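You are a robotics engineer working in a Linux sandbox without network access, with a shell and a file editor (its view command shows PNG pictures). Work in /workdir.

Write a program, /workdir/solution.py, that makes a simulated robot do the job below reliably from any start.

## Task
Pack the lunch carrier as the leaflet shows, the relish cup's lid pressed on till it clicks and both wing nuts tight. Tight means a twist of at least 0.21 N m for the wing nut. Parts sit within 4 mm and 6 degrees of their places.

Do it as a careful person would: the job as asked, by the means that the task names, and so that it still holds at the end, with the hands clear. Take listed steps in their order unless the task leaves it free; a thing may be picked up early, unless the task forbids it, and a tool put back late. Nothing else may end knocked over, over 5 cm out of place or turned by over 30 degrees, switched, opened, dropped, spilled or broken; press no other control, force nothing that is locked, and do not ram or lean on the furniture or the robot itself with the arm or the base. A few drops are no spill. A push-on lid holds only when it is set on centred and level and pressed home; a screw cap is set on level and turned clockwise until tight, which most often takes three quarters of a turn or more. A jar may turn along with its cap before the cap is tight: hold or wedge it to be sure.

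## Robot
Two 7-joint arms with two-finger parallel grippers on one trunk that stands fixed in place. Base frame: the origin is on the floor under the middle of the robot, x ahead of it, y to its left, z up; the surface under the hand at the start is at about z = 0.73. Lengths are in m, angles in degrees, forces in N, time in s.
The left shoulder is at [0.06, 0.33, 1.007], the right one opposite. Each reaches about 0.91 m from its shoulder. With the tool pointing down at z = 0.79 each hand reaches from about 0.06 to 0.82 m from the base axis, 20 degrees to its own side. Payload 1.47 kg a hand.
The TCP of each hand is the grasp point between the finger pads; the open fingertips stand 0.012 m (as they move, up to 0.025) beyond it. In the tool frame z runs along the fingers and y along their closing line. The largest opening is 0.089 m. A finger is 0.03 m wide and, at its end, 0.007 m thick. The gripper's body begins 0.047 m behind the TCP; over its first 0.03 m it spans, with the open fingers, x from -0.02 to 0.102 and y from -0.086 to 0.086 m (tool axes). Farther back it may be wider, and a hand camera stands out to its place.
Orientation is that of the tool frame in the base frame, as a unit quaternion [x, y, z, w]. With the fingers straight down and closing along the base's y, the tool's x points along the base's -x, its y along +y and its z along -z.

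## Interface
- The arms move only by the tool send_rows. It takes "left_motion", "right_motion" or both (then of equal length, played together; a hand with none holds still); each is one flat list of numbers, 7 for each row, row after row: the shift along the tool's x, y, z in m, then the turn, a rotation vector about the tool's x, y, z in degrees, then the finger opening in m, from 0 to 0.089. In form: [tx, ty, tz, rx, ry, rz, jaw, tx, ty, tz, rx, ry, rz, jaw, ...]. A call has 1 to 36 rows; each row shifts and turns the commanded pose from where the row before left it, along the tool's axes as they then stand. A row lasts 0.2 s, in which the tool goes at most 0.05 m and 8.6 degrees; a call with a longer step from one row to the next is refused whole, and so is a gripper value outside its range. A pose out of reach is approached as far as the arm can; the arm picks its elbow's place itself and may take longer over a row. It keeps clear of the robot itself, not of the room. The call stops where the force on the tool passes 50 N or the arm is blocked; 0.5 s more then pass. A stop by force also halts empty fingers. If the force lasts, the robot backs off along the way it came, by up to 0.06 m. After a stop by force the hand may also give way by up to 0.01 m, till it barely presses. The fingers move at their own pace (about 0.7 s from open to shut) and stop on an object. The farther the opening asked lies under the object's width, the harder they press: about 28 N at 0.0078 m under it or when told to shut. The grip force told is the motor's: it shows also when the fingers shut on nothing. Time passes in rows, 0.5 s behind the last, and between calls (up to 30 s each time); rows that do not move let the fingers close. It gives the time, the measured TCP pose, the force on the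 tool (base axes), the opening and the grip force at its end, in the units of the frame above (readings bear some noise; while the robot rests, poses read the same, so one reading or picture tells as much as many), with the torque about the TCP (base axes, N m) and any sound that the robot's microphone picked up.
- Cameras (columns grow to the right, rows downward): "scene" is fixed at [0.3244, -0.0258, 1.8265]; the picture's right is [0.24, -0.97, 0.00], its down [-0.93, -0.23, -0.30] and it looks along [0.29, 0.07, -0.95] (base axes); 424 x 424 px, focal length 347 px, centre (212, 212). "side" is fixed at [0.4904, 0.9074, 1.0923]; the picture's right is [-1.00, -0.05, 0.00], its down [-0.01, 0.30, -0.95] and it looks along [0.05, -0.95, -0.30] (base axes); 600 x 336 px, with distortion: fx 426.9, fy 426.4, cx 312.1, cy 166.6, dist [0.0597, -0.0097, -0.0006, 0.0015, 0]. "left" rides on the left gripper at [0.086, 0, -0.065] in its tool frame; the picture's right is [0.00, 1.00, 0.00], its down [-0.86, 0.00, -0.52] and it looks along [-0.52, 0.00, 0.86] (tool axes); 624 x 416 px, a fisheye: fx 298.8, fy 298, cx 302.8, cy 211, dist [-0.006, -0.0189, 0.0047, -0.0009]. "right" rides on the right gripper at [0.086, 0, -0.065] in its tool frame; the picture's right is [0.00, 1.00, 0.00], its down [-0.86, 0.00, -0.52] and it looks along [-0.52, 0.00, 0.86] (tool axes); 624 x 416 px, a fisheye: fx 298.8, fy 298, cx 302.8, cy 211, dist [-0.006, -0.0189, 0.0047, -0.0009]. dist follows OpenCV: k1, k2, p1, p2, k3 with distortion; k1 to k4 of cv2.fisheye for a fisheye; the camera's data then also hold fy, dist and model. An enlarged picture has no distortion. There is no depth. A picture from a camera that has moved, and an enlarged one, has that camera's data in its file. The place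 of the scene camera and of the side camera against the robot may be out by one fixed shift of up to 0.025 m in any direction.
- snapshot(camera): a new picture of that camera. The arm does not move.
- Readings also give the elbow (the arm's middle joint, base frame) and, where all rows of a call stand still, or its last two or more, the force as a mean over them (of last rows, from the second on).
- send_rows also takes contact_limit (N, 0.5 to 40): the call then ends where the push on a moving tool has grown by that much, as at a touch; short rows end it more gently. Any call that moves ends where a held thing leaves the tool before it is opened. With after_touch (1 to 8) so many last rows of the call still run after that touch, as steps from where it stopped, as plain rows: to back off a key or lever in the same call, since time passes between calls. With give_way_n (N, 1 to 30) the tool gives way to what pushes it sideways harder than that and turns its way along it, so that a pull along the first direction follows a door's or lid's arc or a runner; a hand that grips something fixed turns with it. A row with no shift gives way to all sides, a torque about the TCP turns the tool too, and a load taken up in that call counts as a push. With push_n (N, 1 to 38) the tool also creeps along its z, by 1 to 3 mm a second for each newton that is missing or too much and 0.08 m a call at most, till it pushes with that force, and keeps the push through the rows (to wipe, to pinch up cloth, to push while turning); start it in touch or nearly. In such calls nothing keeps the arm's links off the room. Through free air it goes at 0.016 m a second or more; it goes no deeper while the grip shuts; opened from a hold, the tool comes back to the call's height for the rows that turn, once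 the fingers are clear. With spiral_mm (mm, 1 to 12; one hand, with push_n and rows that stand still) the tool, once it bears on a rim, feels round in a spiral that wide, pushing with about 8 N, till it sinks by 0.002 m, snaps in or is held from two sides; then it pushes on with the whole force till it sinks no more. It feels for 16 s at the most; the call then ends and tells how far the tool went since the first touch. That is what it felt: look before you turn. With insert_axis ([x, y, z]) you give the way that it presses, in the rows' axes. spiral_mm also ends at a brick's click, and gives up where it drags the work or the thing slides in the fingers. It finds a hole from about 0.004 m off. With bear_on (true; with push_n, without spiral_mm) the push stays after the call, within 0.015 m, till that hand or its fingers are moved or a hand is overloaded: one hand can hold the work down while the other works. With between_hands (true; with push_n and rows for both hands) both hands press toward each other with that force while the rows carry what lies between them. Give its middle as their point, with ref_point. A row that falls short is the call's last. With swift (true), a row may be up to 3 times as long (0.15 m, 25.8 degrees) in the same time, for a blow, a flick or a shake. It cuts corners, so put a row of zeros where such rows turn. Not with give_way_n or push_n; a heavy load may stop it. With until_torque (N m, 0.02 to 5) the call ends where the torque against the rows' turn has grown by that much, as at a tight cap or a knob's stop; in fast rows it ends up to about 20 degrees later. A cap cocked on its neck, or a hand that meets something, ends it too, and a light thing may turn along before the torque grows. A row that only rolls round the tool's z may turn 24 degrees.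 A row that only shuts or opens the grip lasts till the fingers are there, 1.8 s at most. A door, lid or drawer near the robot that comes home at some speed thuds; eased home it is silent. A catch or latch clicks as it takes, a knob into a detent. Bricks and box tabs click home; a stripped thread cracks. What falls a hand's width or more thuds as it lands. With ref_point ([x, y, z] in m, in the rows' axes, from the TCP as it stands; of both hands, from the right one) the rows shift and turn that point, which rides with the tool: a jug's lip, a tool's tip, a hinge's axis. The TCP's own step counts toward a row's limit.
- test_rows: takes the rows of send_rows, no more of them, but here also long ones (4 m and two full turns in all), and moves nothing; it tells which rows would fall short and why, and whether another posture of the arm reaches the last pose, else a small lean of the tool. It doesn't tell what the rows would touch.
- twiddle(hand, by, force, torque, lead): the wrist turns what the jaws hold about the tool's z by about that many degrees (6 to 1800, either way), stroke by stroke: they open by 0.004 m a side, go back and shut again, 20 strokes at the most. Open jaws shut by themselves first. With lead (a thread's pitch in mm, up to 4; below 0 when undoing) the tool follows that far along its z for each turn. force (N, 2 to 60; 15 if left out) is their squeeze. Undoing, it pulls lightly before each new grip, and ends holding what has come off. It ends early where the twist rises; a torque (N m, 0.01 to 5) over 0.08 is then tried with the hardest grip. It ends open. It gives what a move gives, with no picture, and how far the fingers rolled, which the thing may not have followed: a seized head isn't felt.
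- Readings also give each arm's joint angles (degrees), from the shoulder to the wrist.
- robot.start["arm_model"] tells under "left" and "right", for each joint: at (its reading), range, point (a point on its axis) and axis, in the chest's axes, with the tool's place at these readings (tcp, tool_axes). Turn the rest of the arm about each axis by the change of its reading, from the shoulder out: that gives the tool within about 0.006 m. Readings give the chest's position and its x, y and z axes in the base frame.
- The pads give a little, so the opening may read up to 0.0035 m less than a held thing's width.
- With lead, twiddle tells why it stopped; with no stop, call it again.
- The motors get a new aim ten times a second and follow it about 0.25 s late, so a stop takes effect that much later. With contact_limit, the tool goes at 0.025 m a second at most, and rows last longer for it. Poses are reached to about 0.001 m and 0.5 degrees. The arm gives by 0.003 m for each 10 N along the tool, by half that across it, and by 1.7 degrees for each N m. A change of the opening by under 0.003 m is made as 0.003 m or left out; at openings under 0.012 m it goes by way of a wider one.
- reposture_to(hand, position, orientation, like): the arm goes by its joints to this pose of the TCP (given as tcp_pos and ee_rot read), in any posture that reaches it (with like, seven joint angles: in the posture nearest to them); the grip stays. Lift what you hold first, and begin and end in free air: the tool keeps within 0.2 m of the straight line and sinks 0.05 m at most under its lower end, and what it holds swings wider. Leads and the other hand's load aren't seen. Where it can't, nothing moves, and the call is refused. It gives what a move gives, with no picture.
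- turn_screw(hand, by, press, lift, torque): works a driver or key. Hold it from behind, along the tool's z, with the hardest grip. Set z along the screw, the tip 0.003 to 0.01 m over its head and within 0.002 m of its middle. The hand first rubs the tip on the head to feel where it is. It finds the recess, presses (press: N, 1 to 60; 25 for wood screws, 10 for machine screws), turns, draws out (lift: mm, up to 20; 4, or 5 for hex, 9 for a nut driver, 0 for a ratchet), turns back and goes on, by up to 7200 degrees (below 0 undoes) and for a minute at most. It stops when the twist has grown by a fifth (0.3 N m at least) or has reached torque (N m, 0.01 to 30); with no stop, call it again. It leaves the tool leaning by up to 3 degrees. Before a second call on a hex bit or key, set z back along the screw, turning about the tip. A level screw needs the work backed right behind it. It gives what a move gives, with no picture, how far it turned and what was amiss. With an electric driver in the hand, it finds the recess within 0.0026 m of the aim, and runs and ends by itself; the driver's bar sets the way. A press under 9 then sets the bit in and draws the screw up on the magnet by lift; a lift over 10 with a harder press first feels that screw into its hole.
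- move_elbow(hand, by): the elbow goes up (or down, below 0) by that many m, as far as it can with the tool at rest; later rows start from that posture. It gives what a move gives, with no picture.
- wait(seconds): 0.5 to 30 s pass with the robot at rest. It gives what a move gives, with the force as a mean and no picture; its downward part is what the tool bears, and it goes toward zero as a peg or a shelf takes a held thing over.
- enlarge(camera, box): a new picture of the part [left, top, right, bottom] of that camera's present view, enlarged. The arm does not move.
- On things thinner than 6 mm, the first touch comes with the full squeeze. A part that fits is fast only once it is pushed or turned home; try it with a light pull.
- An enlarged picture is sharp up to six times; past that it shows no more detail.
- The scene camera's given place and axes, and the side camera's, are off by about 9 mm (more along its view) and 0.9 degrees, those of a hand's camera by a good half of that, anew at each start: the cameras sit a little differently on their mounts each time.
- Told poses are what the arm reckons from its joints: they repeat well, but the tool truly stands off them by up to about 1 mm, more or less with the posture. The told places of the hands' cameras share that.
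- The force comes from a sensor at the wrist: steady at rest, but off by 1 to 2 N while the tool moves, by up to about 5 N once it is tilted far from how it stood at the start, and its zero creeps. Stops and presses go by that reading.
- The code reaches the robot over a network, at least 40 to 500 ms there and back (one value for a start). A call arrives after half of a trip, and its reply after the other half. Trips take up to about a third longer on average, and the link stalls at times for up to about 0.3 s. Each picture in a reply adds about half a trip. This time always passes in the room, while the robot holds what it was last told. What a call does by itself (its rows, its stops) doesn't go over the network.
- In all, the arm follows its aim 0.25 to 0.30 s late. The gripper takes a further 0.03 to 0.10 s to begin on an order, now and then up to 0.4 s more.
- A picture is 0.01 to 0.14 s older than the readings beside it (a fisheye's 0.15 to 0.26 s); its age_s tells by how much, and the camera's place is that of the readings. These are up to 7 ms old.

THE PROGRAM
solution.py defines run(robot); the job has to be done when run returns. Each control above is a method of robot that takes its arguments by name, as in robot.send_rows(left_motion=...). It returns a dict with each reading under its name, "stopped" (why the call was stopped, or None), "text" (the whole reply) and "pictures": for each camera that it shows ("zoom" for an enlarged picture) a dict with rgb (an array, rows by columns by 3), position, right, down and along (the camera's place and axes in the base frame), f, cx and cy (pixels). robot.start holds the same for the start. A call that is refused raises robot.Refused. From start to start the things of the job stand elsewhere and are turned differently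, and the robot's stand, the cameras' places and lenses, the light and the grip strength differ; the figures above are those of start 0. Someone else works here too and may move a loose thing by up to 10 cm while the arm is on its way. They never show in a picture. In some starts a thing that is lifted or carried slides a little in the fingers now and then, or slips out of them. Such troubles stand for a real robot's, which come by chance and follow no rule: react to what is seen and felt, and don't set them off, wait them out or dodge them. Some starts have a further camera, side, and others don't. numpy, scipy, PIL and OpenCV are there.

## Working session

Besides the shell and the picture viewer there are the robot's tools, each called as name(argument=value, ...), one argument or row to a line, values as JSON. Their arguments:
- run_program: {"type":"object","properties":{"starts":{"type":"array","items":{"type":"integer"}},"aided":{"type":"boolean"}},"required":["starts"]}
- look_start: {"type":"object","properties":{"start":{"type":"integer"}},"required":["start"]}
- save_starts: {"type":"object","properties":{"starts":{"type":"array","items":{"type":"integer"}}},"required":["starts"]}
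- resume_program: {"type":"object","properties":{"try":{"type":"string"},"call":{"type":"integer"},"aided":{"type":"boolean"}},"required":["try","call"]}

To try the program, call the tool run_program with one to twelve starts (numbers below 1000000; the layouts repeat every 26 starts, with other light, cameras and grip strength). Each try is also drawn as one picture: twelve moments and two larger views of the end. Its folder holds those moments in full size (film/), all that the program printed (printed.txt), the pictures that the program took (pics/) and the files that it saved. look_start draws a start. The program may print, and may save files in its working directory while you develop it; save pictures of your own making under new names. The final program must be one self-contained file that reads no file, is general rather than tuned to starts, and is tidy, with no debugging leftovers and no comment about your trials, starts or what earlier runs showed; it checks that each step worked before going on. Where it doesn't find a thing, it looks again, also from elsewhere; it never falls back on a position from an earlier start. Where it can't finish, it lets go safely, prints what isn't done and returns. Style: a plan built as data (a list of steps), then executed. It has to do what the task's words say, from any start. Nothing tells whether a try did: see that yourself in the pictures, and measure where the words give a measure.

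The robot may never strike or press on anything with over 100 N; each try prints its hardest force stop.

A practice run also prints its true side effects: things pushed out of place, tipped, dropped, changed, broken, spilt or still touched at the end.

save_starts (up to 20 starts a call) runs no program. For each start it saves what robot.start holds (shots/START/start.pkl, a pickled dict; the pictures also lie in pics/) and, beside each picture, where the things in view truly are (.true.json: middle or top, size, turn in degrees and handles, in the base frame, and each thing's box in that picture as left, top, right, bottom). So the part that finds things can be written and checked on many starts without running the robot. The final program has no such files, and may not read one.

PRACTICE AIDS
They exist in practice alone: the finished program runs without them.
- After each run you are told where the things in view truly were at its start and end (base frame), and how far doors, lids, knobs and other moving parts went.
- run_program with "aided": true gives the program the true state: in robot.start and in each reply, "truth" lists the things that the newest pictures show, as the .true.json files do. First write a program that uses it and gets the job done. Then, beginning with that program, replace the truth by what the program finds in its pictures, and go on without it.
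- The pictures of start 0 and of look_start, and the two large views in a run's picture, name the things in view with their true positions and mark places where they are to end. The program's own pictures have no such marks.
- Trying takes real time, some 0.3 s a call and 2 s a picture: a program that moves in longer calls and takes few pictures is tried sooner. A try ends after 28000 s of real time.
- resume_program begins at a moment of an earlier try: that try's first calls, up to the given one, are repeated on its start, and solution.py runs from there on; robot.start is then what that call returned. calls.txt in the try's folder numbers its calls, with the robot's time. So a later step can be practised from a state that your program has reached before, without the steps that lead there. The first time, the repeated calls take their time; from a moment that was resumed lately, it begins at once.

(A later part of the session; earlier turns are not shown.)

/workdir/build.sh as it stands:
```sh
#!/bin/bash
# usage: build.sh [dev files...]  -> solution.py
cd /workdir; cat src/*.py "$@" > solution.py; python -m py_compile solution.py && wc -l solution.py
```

```bash
cd /workdir && sed -n 1,330p src/50_job.py
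```

```text
# ---------------------------------------------------------------- the job

LOOSE_PARTS = [FRAME, *PANS, HANDLE, PAN_LID, CUP, CUP_LID]
NUT_ENTRY = 4.6  # mm that a nut slips over the rod's tip before its thread takes
WING_OPENING, LAST_ROLL, FINAL_TURN = 0.016, 140, 70
TIGHT = 0.32  # N m, with a margin for the wrist sensor
SURVEY_SPOTS = [(0.62, 0.29), (0.62, 0.08), (0.62, 0.48), (0.52, 0.18), (0.52, 0.40), (0.68, 0.20)]


def hands_apart(A, B):
    """The least distance between two grippers."""
    points = carry(inv(A) @ B, HAND_SKIN)
    return min(solid.distance(points).min() for solid in BODY_SOLIDS + CAMERA_SOLIDS)


def backed_off(T):
    return shifted(T, 0.006 * Z - 0.08 * T[:3, 2])


def sits(part, T, seat):
    """Whether a part at the pose T is on its seat."""
    off = inv(seat) @ T
    turned = len(part.marks) > 1 and abs(wrap(yaw_of(off), 180)) > 4
    return bool(np.linalg.norm(off[:2, 3]) < 3 * MM and abs(off[2, 3]) < 4 * MM and tilt_of(off) < 4 and not turned)


class Job:
    """places holds the pose of each part that is known, homes the pose in which each last lay on the table.
    packed lists the parts that ride on the frame; aimed is the part on its way there, with its seat on the frame.
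    tried lists the tool poses that were used on each part, so that another try goes another way."""

    def __init__(self, robot):
        self.robot = robot
        self.hands = [Hand(robot, "left"), Hand(robot, "right")]
        self.places, self.homes, self.aimed = {}, {}, None
        self.found, self.packed, self.snug, self.fastened, self.checked = [], [], [], [], []
        self.out, self.tried = [], []

    # Moving about.

    @property
    def ceiling(self):
        return TABLE_Z + (0.255 if HANDLE in self.packed else 0.222)

    def move(self, hand, goal):
        if hand not in self.out:
            self.out.append(hand)
        hand.go(hand.raised(hand.pose, self.ceiling), hand.raised(goal, self.ceiling))
        hand.lift_elbow()
        hand.go(goal)

    def travel(self, hand, goal):
        """Moves one hand, with the other out of the way."""
        for other in [h for h in self.out if h is not hand]:
            self.park(other)
        self.move(hand, goal)

    def park(self, hand):
        self.move(hand, hand.posed(np.array([0.42, 0.48 * hand.outward, 1.03]), -Z, 0))
        self.out.remove(hand)

    def obstacles(self, without=()):
        return np.vstack([np.zeros((0, 3))] + [carry(T, part.skin) for part, T in self.places.items()
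                                               if part not in without])

    def cramp(self, T, opening, obstacles, back=Z, margin=2 * MM):
        """How tight a fit it is for the hand to come to T from the direction back."""
        near = obstacles[np.linalg.norm(obstacles[:, :2] - T[:2, 3], axis=1) < 0.2]
        points = carry(inv(T), np.vstack([near - h * back for h in (0, 0.015, 0.04, 0.08)] + [[(9, 9, 9)]]))
        points = points[points[:, 2] < max(0.05, points[:, 2].min() + MM)]
        skin = carry(T, HAND_SKIN)
        room = min([s.distance(points).min() for s in finger_solids(opening) + BODY_SOLIDS + CAMERA_SOLIDS]
                   + [skin[:, 2].min() - BOARD_Z - 0.005])
        overreach = max(0, skin[:, 0].max() - max(0.8, T[0, 3] + 0.04)) / 0.015
        return np.inf if room < margin else max(0, 1 - room / 0.02) ** 2 * 4 + overreach

    def easiest(self, hand, poses, opening, obstacles, rise, least=np.inf):
        """Of some tool poses, each to be reached from that much higher, the easiest: (effort, its index)."""
        strains, best = [max(hand.strain(T), hand.strain(shifted(T, rise * Z))) for T in poses], None
        for k in np.argsort(strains):
            if strains[k] < least and (effort := strains[k] + self.cramp(poses[k], opening, obstacles)) < least:
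                least, best = effort, k
        return (np.inf, None) if best is None else (least, best)

    def choose(self, part, grips, goals, rise):
        """The hand and the grip that take the part to one of the goals with least effort, and that goal's index."""
        at, obstacles = self.locate(part), self.obstacles(without=[part])
        options, least, choice = grips(at), np.inf, None
        for g in options:
            g.cost += sum(p is part and gap(T, at @ g.at)[1] < 12 for p, T in self.tried)
        options = [(g.cost + hand.strain(at @ g.at), hand, g) for g in options for hand in self.hands]
        for cost, hand, g in sorted(options, key=lambda option: option[0]):
            if cost < least:
                cost = g.cost + self.easiest(hand, [at @ g.at], g.opening, obstacles, 0.03, least - g.cost)[0]
            if cost < least:
                more, k = self.easiest(hand, [goal @ g.at for goal in goals], g.opening, obstacles, rise, least - cost)
                if k is not None:
                    least, choice = cost + more, (hand, g, k)
        if choice is None:
            raise OutOfReach(f"there is no free way to take the {part.name}")
        return choice

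    # Looking.

    def calibrate(self, hand):
        for y in (0.32, 0.2, 0.42, 0.26):
            hand.jaw = 0.05
            self.travel(hand, hand.posed(np.array([0.52, y * hand.outward, 1.0]), -Z, 0))
            mount, quality = find_mount([hand.zoom([180, 190, 430, 416])])
            if quality > 0.8:
                hand.mount = mount
                return
        raise Trouble(f"the {hand.side} camera does not show its fingers clearly")

    def overlook(self, hand, place):
        """A wide picture, nearly straight down, with the TCP at that place."""
        hand.jaw = WIDE_OPEN
        self.travel(hand, pose(place, rot(Y, -20) @ rot(X, 180)))
        return hand.wide()

    def survey(self, hand, where, parts):
        """Looks over the table from one place for those of the parts that are not known."""
        view = self.overlook(hand, (where[0], 0.03 + where[1] * hand.outward, 1.0))
        view.screens = [(part, T) for part, T in self.places.items() if part in self.packed + NUTS]
        blobs = brass_blobs(view)[:5] if parts is NUTS else []
        for part in [p for p in parts if p not in self.places]:
            if part in NUTS:
                while blobs and part not in self.places:
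                    blob = blobs.pop(0)
                    self.note(part, *nut_near(part, blob, self.look(hand, [blob], 0.03), 8))
            else:
                score, T = spot(part, view, TABLE_Z if part is FRAME else BOARD_Z)
                self.note(part, score if T is not None and abs(T[1, 3] - view.eye[1]) < 0.36 else 0, T)
                if part not in self.places and part in self.homes and part.lying:
                    score, T = spot(part, view, BOARD_Z, part.lying)
                    if score > 0.45:
                        self.note(part, *lying_near(part, T, self.look(hand, carry(T, part.skin), 0.02)))

    def note(self, part, score, T):
        if score > (0.45 if part is FRAME else 0.55) and all(
                np.linalg.norm((T - other)[:2, 3]) > 0.02 for other in self.places.values()):
            self.places[part] = T

    def locate(self, part):
        for where in SURVEY_SPOTS:
            for hand in sorted(self.hands, key=lambda h: h not in self.out):
                if part not in self.places:
                    self.survey(hand, where, NUTS if part in NUTS else LOOSE_PARTS)
        if part not in self.places:
            raise Trouble(f"the {part.name} is nowhere to be seen")
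        return self.places[part]

    @property
    def screens(self):
        return [(part, self.places[part]) for part in self.packed]

    def look(self, hand, points, margin=0.006):
        view = hand.look(points, margin)
        view.screens += self.screens
        return view

    def measure(self, hand, part, guess, reach):
        """Fits a part from close by, within reach (mm) of a guess: (match, pose)."""
        view = self.look(hand, carry(guess, part.skin), reach * MM)
        fit = near_fit(part, guess, view, reach)
        return near_fit(part, guess, view, reach, any_yaw=True) if fit[0] < 0.55 and part in NUTS else fit

    def sight(self, hand, part, reach):
        score, T = self.measure(hand, part, self.places[part], reach)
        if score < 0.55:
            raise Trouble(f"the {part.name} is no longer where it was")
        self.places[part] = T
        return T

    def check_hold(self, hand):
        view = self.look(hand, carry(hand.pose @ hand.hold, hand.load.skin), 0.01)
        score, T = hold_fit(hand.load, view.tool @ hand.hold, view)
        if score < 0.55 or not hand.grips_something:
            raise Trouble(f"the {hand.load.name} is not in the fingers as it was")
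        hand.hold = inv(view.tool) @ T

    def vantage(self, hand, point, like):
        """A pose above everything, turned much as like is, from which the camera looks steeply down on a point."""
        options, around = [], point + 0.01 * grid(SIDES, SIDES, (-1, 0))
        for yaw, ahead, aside in grid((0, -30, 30, -60, 60, -100, 100, -140, 140, 180), (0.062, 0.1), (0, -0.045, 0.045)):
            T = pose(like[:3, 3], rot(Z, yaw) @ like[:3, :3])
            T = hand.raised(shifted(T, flat(point - carry(T, (ahead, aside, 0)))), self.ceiling)
            if hand.sees(T, around, self.screens).all():
                slant = np.linalg.norm(unit(hand.lens(T).eye - point)[:2])
                options.append((hand.strain(T) / 3 + 2 * slant + abs(yaw) / 90, len(options), T))
        if not options or not np.isfinite(min(options)[0]):
            raise Trouble(f"the {hand.side} hand finds no place to look from")
        return min(options)[2]

    def sight_rod(self, hand, side, reach):
        tip = rod_tip(self.places[FRAME], side)
        view = self.look(hand, carry(tip, [(0, 0, 0), (0, 0, -0.02)]), (reach + 6) * MM)
        score, T = rod_near(tip, view, reach)
        if score < 0.38:
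            raise Trouble("a rod is not where it was")
        return side, view.eye, T[:3, 3]

    def side_of(self, nut):
        return np.sign(carry(inv(self.places[FRAME]), self.places[nut][:3, 3])[0])

    def move_carrier(self, frame):
        by = frame @ inv(self.places[FRAME])
        for part in [FRAME] + self.packed:
            self.places[part] = by @ self.places[part]
            if part in NUTS:
                self.places[part][:2, 3] = rod_tip(frame, self.side_of(part))[:2, 3]

    def follow(self, top, seen):
        """Moves the carrier as a whole so that its topmost part is where it was seen."""
        was = self.places[top]
        by = level(flat(seen[:3, 3]), wrap(yaw_of(seen) - yaw_of(was), 180)) @ pose(-flat(was[:3, 3]))
        self.move_carrier(by @ self.places[FRAME])

    def find_carrier(self):
        """Finds the carrier by the part that was last threaded on it."""
        hand = self.out[0]
        for ahead, aside in ((0, 0), (0, 0.08), (0, -0.08), (0.07, 0), (-0.07, 0)):
            x, y = self.places[FRAME][:2, 3]
            view = self.overlook(hand, (x - 0.05 + ahead, y + aside, 1.04))
            if self.check_landing(hand):
                return
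            top = [part for part in [FRAME] + self.packed if part.period and part not in NUTS][-1]
            for score, seen in (near_fit(top, self.places[top], view, 8), spot(top, view, self.places[top][2, 3])):
                if score > 0.35:
                    before = dict(self.places)
                    self.follow(top, seen)
                    score, seen = self.measure(hand, top, self.places[top], 3)
                    if score > 0.5:
                        return self.follow(top, seen)
                    self.places = before
        raise Trouble("the carrier is nowhere to be seen")

    def check_landing(self, hand):
        """Looks on the carrier for a part that got lost on its way there."""
        if not self.aimed or self.aimed[0] in self.places:
            return False
        part, seat = self.aimed[0], self.places[FRAME] @ self.aimed[1]
        score, T = self.measure(hand, part, seat, 5 if part in NUTS else 24)
        if score > 0.55:
            self.places[part] = T
            if sits(part, T, seat):
                self.pack(part)
        return score > 0.55

    def fit_frame(self, sightings):
        frame, miss = frame_from(self.places[FRAME], sightings)
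        if miss > 0.8 * MM:
            raise Trouble("the rods do not stand where they should")
        self.move_carrier(frame)

    def find_rods(self, hand, over, known=False):
        """Measures the frame by its rod tips, with the hand turned much as at the pose over, and gives the side of
        the rod nearer to the camera. If the frame is known, it is enough that this rod is still in its place."""
        tips = {side: rod_tip(self.places[FRAME], side)[:3, 3] for side in SIDES}
        sides, sightings = sorted(SIDES, key=lambda side: -carry(inv(over), tips[side])[0]), []
        for side in sides:
            self.travel(hand, self.vantage(hand, tips[side], over))
            sightings.append(self.sight_rod(hand, side, 7))
            if known and np.linalg.norm(sightings[0][2] - tips[sides[0]]) < 1 * MM:
                return side
        self.fit_frame(sightings)
        return sides[0]

    # Handling.

    def holder(self, part):
        """The hand that carries a part on its way to the carrier, if any."""
        carrying = [hand for hand in self.hands if hand.load is part and hand.grips_something]
        return carrying[0] if carrying and self.aimed and self.aimed[0] is part else None

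    def pick(self, part, grips, goals, rise):
        """Takes up a part so that it can go to one of the goals; gives the hand."""
        for height, reach in ((0.09, 12), (0.03, 4)):
            hand, g, _ = self.choose(part, grips, goals, rise)
            hand.jaw, over = g.opening, hand.drawn_in(shifted(self.places[part] @ g.at, height * Z))
            if np.less(gap(hand.pose, over), (0.1, 35)).all() and over[2, 3] < hand.pose[2, 3] < self.ceiling:
                hand.go(over)
            else:
                self.travel(hand, over)
            at = self.sight(hand, part, reach)
        tool = at @ g.at
        self.tried.append((part, tool))
        hand.go(shifted(tool, 0.03 * Z))
        touched = not hand.feel(shifted(tool, 2 * MM * g.grounded * Z), 5, stride=4 * MM)
        if touched and gap(hand.pose, tool)[0] > 3.5 * MM:
            raise Trouble(f"the fingers met something on their way round the {part.name}")
        if g.grounded:
            hand.feel(shifted(tool, -5 * MM * Z), 3, stride=0.7 * MM)
        elif touched:
            hand.go(shifted(hand.pose, 1.5 * MM * Z))
        hand.set_jaw(g.shut)
        if hand.read("grasp_force") < 10:
            hand.set_jaw(g.shut - 3.2 * MM)
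        if part not in self.homes or carry(at, part.skin)[:, 2].min() < BOARD_Z + 0.004:
            self.homes[part] = at
        hand.load, hand.hold, hand.grip = part, inv(hand.pose) @ self.places.pop(part), g
        for each in self.hands:
            each.heard.clear()
        hand.go(shifted(hand.pose, 0.025 * Z), stride=8 * MM)
        return hand

    def lift_clear(self, hand):
        hand.rest()
        hand.aim = hand.told
        hand.feel(hand.raised(hand.pose, self.ceiling), 12, stride=5 * MM)

    def fetch(self, part, grips, goals, rise):
        """Has a part in a hand, ready for one of the goals on the carrier; gives the hand and that goal's index."""
        if hand := self.holder(part):
            self.lift_clear(hand)
        else:
            hand = self.pick(part, grips, goals, rise)
        self.check_hold(hand)
        k = self.easiest(hand, [goal @ inv(hand.hold) for goal in goals], hand.grip.opening, self.obstacles(), rise)[1]
        if k is None:
            raise Trouble(f"the {part.name} lies awkwardly in the fingers")
        self.aimed = part, inv(self.places[FRAME]) @ goals[k]
        return hand, k

    def lower(self, hand, seated, asked, limit=5, stride=4 * MM, beyond=7 * MM):
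        """Lowers a load till it rests with the tool at about the pose seated; where it catches before, tries beside."""
        for aside in 0.8 * MM * np.array([0 * X, 0 * X, X, -X, Y, -Y, 0 * X]):
            hand.feel(shifted(asked, -beyond * Z), limit, stride)
```

```bash
cd /workdir && sed -n 331,640p src/50_job.py; cat dev/hooks.py dev/x9.py dev/t.sh dev/lib.py
```

```text
            rise = (hand.pose - seated)[2, 3]
            if rise < 2.3 * MM:
                return
            asked = shifted(hand.line_up(shifted(seated, aside + (rise + 3 * MM) * Z), 0.6 * MM), -(rise + 3 * MM) * Z)
        raise Trouble(f"the {hand.load.name} does not go down to its seat")

    def let_go(self, hand):
        """Opens the fingers and draws them off the part."""
        self.places[hand.load], hand.load = hand.pose @ hand.hold, None
        hand.set_jaw(hand.grip.opening)
        hand.go(hand.drawn_in(shifted(hand.pose, 0.04 * Z)), stride=0.012)

    def put_down(self, hand, place):
        """Sets what a hand holds down on the table or a board, at about that pose."""
        self.travel(hand, hand.drawn_in(shifted(place @ inv(hand.hold), 0.06 * Z)))
        with contextlib.suppress(Trouble):
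            self.check_hold(hand)
        hand.go(hand.drawn_in(shifted(place @ inv(hand.hold), 0.04 * Z)))
        hand.feel(shifted(place @ inv(hand.hold), -0.015 * Z), 3, stride=3 * MM)
        self.let_go(hand)

    def set_aside(self, part, grips, attitudes):
        """Moves a part to a free place where a pan stood, turned as one of the attitudes."""
        others, goals, self.aimed = self.obstacles(without=[part]), [], None
        for pan, T in itertools.product(PANS, attitudes):
            points, place = carry(T, part.skin), self.homes[pan][:3, 3]
            middle = (points.min(0) + points.max(0)) / 2
            if np.hypot(*(others - place)[:, :2].T).min() > np.hypot(*(points - middle)[:, :2].T).max() + 0.02:
                goals.append(shifted(T, flat(place - middle) + (BOARD_Z - points[:, 2].min()) * Z))
        goal = goals[self.choose(part, grips, goals, 0.04)[2]]
        hand = self.pick(part, grips, [goal], 0.04)
        self.check_hold(hand)
        self.put_down(hand, goal)

    def stand_up(self, handle):
        """Stands a fallen handle on its legs; if no grip will do that, it is first laid down pointing ahead."""
        for hand in self.hands:
            self.survey(hand, SURVEY_SPOTS[0], NUTS)
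        upright = [turn(Z, yaw) for yaw in range(0, 360, 15)]
        try:
            self.set_aside(handle, hoop_grips, upright)
        except OutOfReach:
            self.set_aside(handle, hoop_grips, [turn(Y, 90) @ turn(Z, yaw) for yaw in (90, 270)])
            self.set_aside(handle, hoop_grips, upright)

    def check_seat(self, hand, part, seat):
        if not sits(part, self.sight(hand, part, 3), seat):
            raise Trouble(f"the {part.name} does not sit as it should")
        self.pack(part)

    def pack(self, part):
        self.places[part], self.aimed = levelled(self.places[part]), None
        self.packed.append(part)

    def free_hands(self):
        """Takes the hands off the work, putting back whatever they still carry."""
        for hand in self.out[::-1]:
            hand.rest()
            hand.aim = hand.told
            if hand.load and hand.grips_something:
                self.lift_clear(hand)
                self.put_down(hand, self.homes[hand.load])
            elif hand.pose[2, 3] < self.ceiling:
                if hand.grips_something:
                    hand.set_jaw(hand.read("opening") + 0.012)
                hand.load = None
                hand.go(hand.drawn_in(backed_off(hand.pose)), stride=8 * MM)
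            hand.load = None

    def retire(self):
        self.free_hands()
        for hand in self.out[::-1]:
            self.park(hand)

    # The steps.

    def take_stock(self, frame):
        """With the hands free, looks anew for the loose parts and the carrier."""
        self.free_hands()
        self.places = {part: T for part, T in self.places.items() if part in [frame] + self.packed}
        for hand in self.hands:
            if hand.mount is CAMERA_MOUNT:
                self.calibrate(hand)
            self.survey(hand, SURVEY_SPOTS[0], LOOSE_PARTS)
        self.locate(frame)
        self.find_carrier()
        self.found.append(frame)

    def thread_on(self, part, grips, height):
        """Lowers a part over both rods till its foot is that high (mm) on the frame."""
        seats = [level(height * MM * Z, yaw) for yaw in (0, 180)]
        entry = (ROD_TOP - height) * MM - part.marks[0, 2]

        def tool(rise):
            return shifted(self.places[FRAME] @ seats[k], rise * Z) @ inv(hand.hold)

        goals, afresh = [self.places[FRAME] @ seat for seat in seats], not self.holder(part)
        if afresh:
            if tilt_of(self.locate(part)) > 60:
                self.stand_up(part)
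            hand, g, k = self.choose(part, grips, goals, entry + 0.025)
            self.find_rods(hand, shifted(goals[k], entry * Z) @ g.at)
        hand, k = self.fetch(part, grips, goals, entry + 0.025)
        near = self.find_rods(hand, tool(entry), known=afresh)
        self.travel(hand, hand.raised(tool(entry), self.ceiling))
        self.check_hold(hand)
        if not hand.feel(tool(entry + 0.011), 5, stride=5 * MM):
            raise Trouble(f"the {part.name} met something over the rods")
        asked = hand.line_up(tool(entry + 0.005), 0.7 * MM)
        if not hand.feel(shifted(asked, -0.017 * Z), 3, stride=1 * MM):
            raise Trouble(f"the {part.name} does not go over the rods")
        self.sight_rod(hand, near, 2)
        self.lower(hand, tool(0), shifted(asked, -(entry + 0.005) * Z))
        self.let_go(hand)
        self.check_seat(hand, part, self.places[FRAME] @ seats[k])

    def set_on(self, part, grips, support, height):
        """Sets a round part on the middle of another, with its foot that much (mm) higher than the other's."""
        def seat():
            return level(self.places[support][:3, 3] + height * MM * Z, 20 * k)

        def tool(rise):
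            return shifted(seat(), rise * Z) @ inv(hand.hold)

        goals = [level(self.places[support][:3, 3] + height * MM * Z, yaw) for yaw in range(0, 360, 20)]
        hand, k = self.fetch(part, grips, goals, 0.04)
        self.travel(hand, hand.drawn_in(tool(0.07)))
        self.sight(hand, support, 8)
        hand.go(tool(0.04), tool(0.025))
        self.check_hold(hand)
        self.sight(hand, support, 2)
        asked = hand.line_up(tool(0.012), 0.5 * MM)
        self.lower(hand, tool(0), shifted(asked, -0.012 * Z), 3, 1 * MM)
        self.let_go(hand)
        self.check_seat(hand, part, seat())

    def press_home(self, lid):
        """Presses on the middle of a lid till it is heard to click."""
        hand, g, _ = self.choose(lid, fingertip_presses(11.1), [self.places[lid]], 0.03)

        def tool(rise):
            return shifted(levelled(self.places[lid]), rise * Z) @ g.at

        def clicked():
            return any(word in sound for h in self.hands for sound in h.heard for word in ("snap", "click"))

        hand.jaw, self.aimed = 0, (lid, inv(self.places[FRAME]) @ self.places[lid])
        self.packed.remove(lid)
        self.travel(hand, tool(0.04))
        self.sight(hand, lid, 4)
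        hand.line_up(tool(0.005), 1 * MM)
        hand.bear_on(tool(0), 40, until=clicked)
        hand.go(tool(0.04), stride=8 * MM)
        if not clicked():
            raise Trouble(f"the {lid.name} does not click")
        self.check_seat(hand, lid, self.places[lid])
        self.fastened.append(lid)

    def two_views(self, hand, tip, near):
        """Two poses close to the pose near from which the camera sees a rod's tip from different sides."""
        obstacles, around, options = self.obstacles(), tip + 3 * MM * grid(SIDES, SIDES, (-2, 1)), []
        for shift in grid(span(0.03, 0.015), span(0.03, 0.015), (0, 0.015, 0.03, 0.045)):
            T = shifted(near, shift)
            if hand.sees(T, around, self.screens).all():
                effort = hand.strain(T) + self.cramp(T, hand.grip.opening, obstacles) + shift[2] / 0.045
                effort += sum(part is ROD and gap(T, P)[0] < 0.012 for part, P in self.tried)
                options.append((T, hand.lens(T).eye - tip, effort))
        pairs = [(a[2] + b[2] + 60 / (1 + angle_between(a[1], b[1])), a[0], b[0])
                 for a, b in itertools.combinations(options, 2)]
        effort, *poses = min(pairs, key=lambda pair: pair[0], default=[np.inf])
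        if not np.isfinite(effort):
            raise Trouble(f"the {hand.side} hand finds no place to look from")
        return poses

    def start_nut(self, nut):
        """Sets a nut on a free rod, so deep that the thread keeps it."""
        taken = [self.side_of(other) for other in NUTS if other in self.packed]
        seats = [level(np.array([side * ROD_X, 0, ROD_TOP - NUT_ENTRY]) * MM, yaw)
                 for side in SIDES if side not in taken for yaw in range(0, 360, 15)]

        def tool(rise):
            return shifted(self.places[FRAME] @ seats[k], rise * Z) @ inv(hand.hold)

        goals = [self.places[FRAME] @ seat for seat in seats]
        try:
            hand, k = self.fetch(nut, wing_grips, goals, 0.03)
        except OutOfReach:
            self.set_aside(nut, end_grips, [self.places[nut]])
            hand, k = self.fetch(nut, wing_grips, goals, 0.03)
        side, sightings = np.sign(seats[k][0, 3]), []
        self.travel(hand, hand.raised(tool(0.03), self.ceiling))
        for T in self.two_views(hand, rod_tip(self.places[FRAME], side)[:3, 3], tool(0.025)):
            if not (hand.feel(shifted(T, 0.01 * Z), 6, stride=5 * MM) and hand.feel(T, 6, stride=5 * MM)):
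                raise Trouble(f"the {hand.side} hand met something beside the rod")
            self.tried.append((ROD, T))
            sightings.append(self.sight_rod(hand, side, 5))
        self.fit_frame(sightings)
        hand.go(tool(0.025), stride=8 * MM)
        self.check_hold(hand)
        asked = hand.line_up(tool(0.009), 0.4 * MM)
        self.lower(hand, tool(0), shifted(asked, -0.009 * Z), 3, 1 * MM, beyond=2 * MM)
        self.let_go(hand)
        self.check_seat(hand, nut, self.places[FRAME] @ seats[k])

    def wing_poses(self, hand, nut):
        """The poses in which a hand holds a nut on its rod with room to turn it, the most room first."""
        at = levelled(self.places[nut])
        poses = [at @ g.at for g in face_grips(at)]
        return sorted([T for T in poses if -LAST_ROLL <= hand.roll(T) < LAST_ROLL - FINAL_TURN], key=hand.roll)

    def take_wings(self, hand, nut, like):
        """From just over a nut on its rod, measures it and closes the fingers on its wings."""
        at = levelled(self.sight(hand, nut, 5))
        T = min([at @ g.at for g in face_grips(at)], key=lambda T: gap(T, like)[1])
        asked = hand.line_up(shifted(T, 0.011 * Z), 0.9 * MM)
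        if not hand.feel(shifted(asked, -0.011 * Z), 5):
            raise Trouble(f"the fingers met something on their way round the {nut.name}")
        hand.set_jaw(0)
        if not 2 * MM < hand.read("opening") < 7 * MM:
            raise Trouble(f"the fingers do not lie on the wings of the {nut.name}")
        return inv(hand.pose) @ at

    def leave_wings(self, hand, nut, hold):
        self.places[nut] = hand.pose @ hold
        hand.set_jaw(WING_OPENING)
        hand.go(shifted(hand.pose, 0.02 * Z), stride=8 * MM)

    def run_down(self, nut):
        """Spins a nut down, half a turn at a time, till it meets the handle."""
        hand = min(self.hands, key=lambda h: h.strain(h.posed(self.places[nut][:3, 3] + 0.055 * Z, -Z, 0)))
        hand.jaw = WING_OPENING
        self.travel(hand, shifted(self.wing_poses(hand, nut)[0], 0.02 * Z))
        strokes = []
        while len(strokes) < 20 and strokes.count(False) < 3:
            hold = self.take_wings(hand, nut, hand.pose)
            strokes.append(hand.roll_by(min(180, LAST_ROLL - hand.roll(hand.pose)), 10, until_torque=0.13))
            self.leave_wings(hand, nut, hold)
            if not strokes[-1] and (self.places[nut] - self.places[FRAME])[2, 3] < (ROD_TOP - NUT_ENTRY - 2.5) * MM:
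                self.snug.append(nut)
                return self.find_carrier()
            hand.roll_by(hand.roll(self.wing_poses(hand, nut)[0]) - hand.roll(hand.pose), 20)
        raise Trouble(f"the {nut.name} does not come down on the handle")

    def pair_for(self, nut):
        """The hand that turns a nut and its pose; the other hand and a pose in which it bears on the pan lid."""
        lid = level(self.places[PAN_LID][:3, 3], yaw_of(self.places[FRAME]))
        presses, options = [lid @ T for T in leaning_presses()], []
        obstacles = self.obstacles(without=[PAN_LID, RED, CUP, CUP_LID])
        for turner, holder in itertools.permutations(self.hands):
            strains = [holder.strain(T) + holder.strain(backed_off(T)) for T in presses]
            for turning in self.wing_poses(turner, nut):
                options += [(turner.strain(turning) + strain / 2, turner, turning, holder, T)
                            for strain, T in zip(strains, presses)]
        least, choice = np.inf, None
        for effort, turner, turning, holder, T in sorted(options, key=lambda option: option[0]):
            if effort < least:
                apart = np.linalg.norm(turner.bones(turning)[:, None] - holder.bones(T), axis=2).min()
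                effort += max(0, 0.22 - apart) / 0.03 if apart > 0.14 else np.inf
            if effort < least:
                room = min(hands_apart(turning @ turn(Z, a), T) for a in (0, FINAL_TURN / 2, FINAL_TURN))
                effort += max(0, 0.05 - room) / 0.015 if room > 0.02 else np.inf
            for rise in (0.006, 0):
                if effort < least:
                    effort += self.cramp(shifted(T, rise * Z), 0, obstacles, -T[:3, 2], 7 * MM) / 2
            if effort < least:
                least, choice = effort, (turner, turning, holder, T)
        if choice is None:
            raise Trouble(f"the hands find no room to turn the {nut.name} and hold the carrier")
        return choice

    def held_stroke(self, nut):
        """Turns a nut on, with the other hand holding the carrier down, as far as there is room; True once tight."""
        turner, turning, holder, press = self.pair_for(nut)
        turner.jaw, holder.jaw = WING_OPENING, 0
        self.travel(turner, shifted(turning, 0.02 * Z))
        self.sight(turner, nut, 5)
        self.move(holder, backed_off(press))
        if not holder.feel(shifted(press, 0.006 * Z), 5, stride=5 * MM):
            raise Trouble(f"the {holder.side} hand met something over the pan lid")
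        holder.bear_on(press, 14)
        turner.rest()
        zero, tight = turner.read("wrist_torque")[2], False
        hold = self.take_wings(turner, nut, turning)
        while not tight and turner.roll(turner.pose) < LAST_ROLL and hands_apart(turner.pose @ turn(Z, 4), press) > 0.015:
            turner.roll_by(4, 2)
            if turner.read("wrist_torque")[2] - zero > TIGHT:
                turner.rest()
                tight = turner.read("wrist_torque")[2] - zero > TIGHT
        self.leave_wings(turner, nut, hold)
        holder.go(shifted(press, 0.006 * Z), backed_off(press), stride=8 * MM)
        self.park(holder)
        return tight

    def tighten(self, nut):
        for _ in range(5):
            tight = self.held_stroke(nut)
            self.find_carrier()
            if tight:
                return (self.checked if nut in self.fastened else self.fastened).append(nut)
        raise Trouble(f"the {nut.name} turns on without getting tight")


import pickle, time as _time
np.set_printoptions(suppress=True,precision=1,linewidth=220)
LOG=[]; CALLS=[]; LAST={'clock':0,'truth':[]}
def P6(T): return f"{T[:3,3]*1000} y{yaw_of(T):.1f} t{tilt_of(T):.1f}"
def V6(T): return untwist(T)*[1e3,1e3,1e3,57.3,57.3,57.3]
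class Spy:
    def __init__(s,r): s.r=r; s.start=r.start; s.Refused=r.Refused; s.n=0
    def __getattr__(s,k):
        f=getattr(s.r,k)
        def g(**a):
            r=f(**a); s.n+=1; LAST['n']=s.n
            if 'clock' in r: LAST['clock']=r['clock']
            if k not in('enlarge','snapshot','test_rows'):
                side='left' if 'left_motion' in a or a.get('hand')=='left' else 'right' if 'right_motion' in a or a.get('hand')=='right' else LAST.get('side','left'); LAST['side']=side
                CALLS.append(f"{s.n} {r['clock']:.1f} {k} {side[0]} rows{len(a.get(side+'_motion',[]))//7} { {x:y for x,y in a.items() if 'motion' not in x} } "+' '.join(f"{x[0:3]}={r[side+'_'+x]}" for x in('tcp_pos','ee_rot','force','wrist_torque','opening','grasp_force','joint angles'))+f" {r['stopped'] or ''}")
            if r.get('truth'): LAST['truth']=r['truth']
            snd=[l for l in r.get('text','').split('\n') if any(w in l.lower() for w in('sound','click','thud','heard','crack'))]
            if snd: say('SOUND',[x[:200] for x in snd],[k for k in r if 'sound' in k])
            if r.get('stopped'): say('stop:',r['stopped'][:110]) if 'as much as was asked' not in r['stopped'] else 0
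            return r
        return g
TRACE=[]
def say(*a): TRACE.append(f"[{LAST.get('n',0)} {LAST['clock']:.0f}s] "+' '.join(str(x) for x in a))
_print=print
def print(*a): say('>>>',*a); _print(f"[{LAST.get('n',0)} {LAST['clock']:.0f}s]",*a)
_view=Hand.view
def _v(self,picture):
    v=_view(self,picture); v.rec=dict(n=LAST.get('n',0),side=self.side,picture=picture,mount=self.mount,opening=v.opening,fits={},truth=LAST['truth'],hold=self.hold); LOG.append(v.rec); return v
Hand.view=_v
_match=match
def match(shape,T,views):
    q=_match(shape,T,views)
    for v in views:
        if hasattr(v,'rec') and q>=v.rec['fits'].get(shape.name,(-1,))[0]-(1 if len(views)>1 else 0): v.rec['fits'][shape.name]=(q,T,v.project(carry(T,seen_outline(shape,T,v)[:,:3])))
    return q
def dump():
    open('log.txt','w').write('\n'.join(CALLS)); open('trace.txt','w').write('\n'.join(TRACE)+'\n')
    for r in LOG:
        im=r['picture']['rgb'].copy(); y=14
        for name,(q,T,px) in r['fits'].items():
            if q>.3:
                for u,v in px: cv2.circle(im,(int(round(u)),int(round(v))),1,(0,255,255),-1)
            cv2.putText(im,f"{name} {q:.2f}",(3,y+14),0,.5,(255,255,0)); y+=14
        cv2.putText(im,f"#{r['n']} {r['side']}",(3,14),0,.5,(255,255,0))
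        cv2.imwrite(f"v{r['n']:04d}.jpg",im[...,::-1])
        r['picture']=dict(r['picture'],rgb=cv2.imencode('.jpg',r['picture']['rgb'],[cv2.IMWRITE_JPEG_QUALITY,97,cv2.IMWRITE_JPEG_SAMPLING_FACTOR,cv2.IMWRITE_JPEG_SAMPLING_FACTOR_444])[1])
    pickle.dump(LOG,open('views.pkl','wb'))
def st(h,tag=''):
    say(tag,h.side[0],P6(h.pose),'lag',V6(inv(h.aim)@h.told)[:3],'F',h.read('force'),'M',np.array2string(h.read('wrist_torque'),precision=2),'jaw',round(float(h.read('opening'))*1000,1),h.read('grasp_force'))

def trace(cls,name,after):
    f=getattr(cls,name)
    def g(self,*a,**k):
        r=f(self,*a,**k); after(self,r,*a,**k); return r
    setattr(cls,name,g)
def tr(name):
    c=[t for t in LAST['truth'] if all(w in t['name'] for w in name.split())]
    return [(np.round(np.array(t['centre'])*1000,1).tolist(),t.get('yaw'),t.get('tilt')) for t in c]
trace(Job,'check_hold',lambda j,r,h: say('hold vs plan',V6(h.grip.at@h.hold),f"q{LOG[-1]['fits'].get(h.load.name,[0])[0]:.2f}",'jaw',round(float(h.read('opening'))*1000,1),h.read('grasp_force')))
trace(Job,'choose',lambda j,r,part,*a: say('==',part.name,r[0].side,'grip',P6(r[1].at),'at',P6(j.places[part])))
trace(Job,'fit_frame',lambda j,r,S: say('frame',P6(j.places[FRAME]),'miss %.2f'%(frame_from(j.places[FRAME],S)[1]*1000)))
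trace(Job,'sight',lambda j,r,h,part,reach: say('sight',part.name,P6(r),f"q{LOG[-1]['fits'].get(part.name,[0])[0]:.2f}"))
trace(Hand,'line_up',lambda h,r,goal,tol: say('lined',(h.pose-goal)[:3,3]*1000,'asked',(r-goal)[:3,3]*1000))
trace(Hand,'feel',lambda h,r,*a,**k: say('feel',r,'load' if h.load else 'tool',P6(h.pose@h.hold if h.load else h.pose),'F',h.read('force')))
import base64,zlib
def checkpoint(job,tag):
    names={p:p.name for p in LOOSE_PARTS+NUTS+[ROD]}
    d=dict(places={names[p]:T for p,T in job.places.items()},packed=[names[p] for p in job.packed],out=[h.side for h in job.out],snug=[names[p] for p in job.snug],fastened=[names[p] for p in job.fastened],checked=[names[p] for p in job.checked],
           homes={names[p]:T for p,T in job.homes.items()},found=[names[p] for p in job.found],aimed=job.aimed and (names[job.aimed[0]],job.aimed[1]),tried=[(names[p],T) for p,T in job.tried],
           hands=[{k:v for k,v in vars(h).items() if k in('state','bias','mount','jaw','aim','hold','heard')}|dict(load=h.load and h.load.name,grip=getattr(h,'grip',None) and vars(h.grip)) for h in job.hands],
           start={k:v for k,v in job.robot.start.items() if k not in('pictures','truth')},
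           pics={s:dict(job.robot.start['pictures'][s]) for s in('left','right')},n=LAST['n'])
    for h in d['hands']: h['state']={k:v for k,v in h['state'].items() if k not in('pictures','truth')}
    for s in d['pics']: d['pics'][s]['rgb']=d['pics'][s]['rgb']*0
    d['uncalibrated']=[h.side for h in job.hands if h.mount is CAMERA_MOUNT]
    open(f"ck_{LAST['n']}.txt",'w').write("CK='"+base64.b64encode(zlib.compress(pickle.dumps(d))).decode()+"'\n"); say('checkpoint',tag,LAST['n'])
def restore(robot):
    d=pickle.loads(zlib.decompress(base64.b64decode(CK))); parts={p.name:p for p in LOOSE_PARTS+NUTS+[ROD]}
    robot=Spy(robot); robot.start=dict(d['start'],pictures=d['pics']); robot.n=LAST['n']=d['n']; job=Job(robot)
    job.places={parts[n]:T for n,T in d['places'].items()}; job.packed=[parts[n] for n in d['packed']]
    for h,v in zip(job.hands,d['hands']):
        vars(h).update(v); h.load=parts.get(v['load']); h.grip=v['grip'] and Grip(**({'shut':0.02,'cost':0,'grounded':False}|{k:x for k,x in v['grip'].items() if k!='width'}))
        if h.side in d.get('out',[d.get('busy')]): job.out.append(h)
    job.snug=[parts[n] for n in d.get('snug',[])]; job.fastened=[parts[n] for n in d.get('fastened',[])]
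    job.checked=[parts[n] for n in d.get('checked',[])]
    job.homes={parts[n]:T for n,T in d.get('homes',{}).items()}; job.found=[parts[n] for n in d.get('found',['frame'])]
    job.aimed=d.get('aimed') and (parts[d['aimed'][0]],d['aimed'][1]); job.tried=[(parts[n],T) for n,T in d.get('tried',[])]
    return job
trace(Hand,'bear_on',lambda h,r,*a,**k: st(h,'bearing'))
trace(Hand,'roll_by',lambda h,r,deg,step,**k: st(h,f'rolled {deg:.0f} {r}') if step<15 else 0)
trace(Job,'sight_rod',lambda j,r,h,side,reach: say('rod',r[2]*1000,'was',rod_tip(j.places[FRAME],side)[:3,3]*1000,'elev %.0f'%(90-angle_between(r[1]-r[2],Z)),f"q{LOG[-1]['fits'].get('rod',[0])[0]:.2f}"))
trace(Job,'follow',lambda j,r,top,seen: say('follow',top.name,P6(seen),f"q{LOG[-1]['fits'].get(top.name,[0])[0]:.2f}",'frame',P6(j.places[FRAME])))
trace(Job,'survey',lambda j,r,h,where,parts: say('survey',h.side[0],where,' '.join(f'{k}:{v[0]:.2f}' for k,v in LOG[-1]['fits'].items()),'known',len(j.places)))
trace(Job,'pair_for',lambda j,r,nut: say('pair',r[0].side,P6(r[1]),'holder',P6(r[3])))


_run=run
def _wrap(step):
    f=step.action
    def g(job,*a):
        say('####',step.text)
        try: f(job,*a)
        finally: checkpoint(job,step.text)
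    step.action=g
for _s in PLAN: _wrap(_s)
def run(robot):
    t0=_time.time()
    try:
        if 'CK' in globals():
            job=restore(robot); globals()['Job']=lambda r: job; _run(job.robot)
        else: _run(Spy(robot))
    finally:
        say('real time',round(_time.time()-t0),'cpu',round(_time.process_time())); dump()
#!/bin/bash
# t.sh RUN lo hi [width]
awk -F'[[ ]' -v a=$2 -v b=$3 '$2>=a && $2<=b' /workdir/runs/$1/trace.txt | grep -v checkpoint | cut -c1-${4:-170}
import glob,pickle,sys,time
from PIL import Image, ImageDraw
for f in sorted(glob.glob('/workdir/src/*.py')): exec(compile(open(f).read(),f,'exec'))
np.set_printoptions(suppress=True,linewidth=200,precision=2)
def draw(view,P,col=(0,255,255),im=None):
    if im is None: im=view.rgb.copy()
    for u,v in view.project(P[:,:3]):
        if abs(u)<1e4 and abs(v)<1e4: cv2.circle(im,(int(round(u)),int(round(v))),1,col,-1)
    return im
def sheet(ims,cols,sc=1,labels=None,out='/tmp/m.png'):
    ims=[Image.fromarray(i) for i in ims]
    if sc!=1: ims=[i.resize((int(i.width*sc),int(i.height*sc)),Image.LANCZOS) for i in ims]
    w=max(i.width for i in ims);h=max(i.height for i in ims)
    M=Image.new('RGB',(w*cols,h*((len(ims)+cols-1)//cols)))
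    for k,im in enumerate(ims):
        if labels: ImageDraw.Draw(im).text((3,3),str(labels[k]),fill=(255,255,0))
        M.paste(im,((k%cols)*w,(k//cols)*h))
    M.save(out)
def load(run):
    out={}
    for r in pickle.load(open(f'/workdir/runs/{run}/views.pkl','rb')):
        p=dict(r['picture'],rgb=cv2.imdecode(r['picture']['rgb'],1)); v=View(p,r['mount'],r['opening']); v.rec=r; out[r['n']]=v
    return out
def P6(T): return f"{(T[:3,3]*1000).round(2)} y{yaw_of(T):.2f} t{tilt_of(T):.1f}"
def V6(T): return untwist(T)*[1e3,1e3,1e3,57.3,57.3,57.3]
```

```bash
cd /workdir && nproc && free -g && cp -r src /tmp/src_030 && ./build.sh dev/hooks.py dev/x9.py && python -m pyflakes solution.py 2>/dev/null | head
```

```text
2
               total        used        free      shared  buff/cache   available
Mem:               3           0           3           0           0           3
Swap:              0           0           0
1929 solution.py
```

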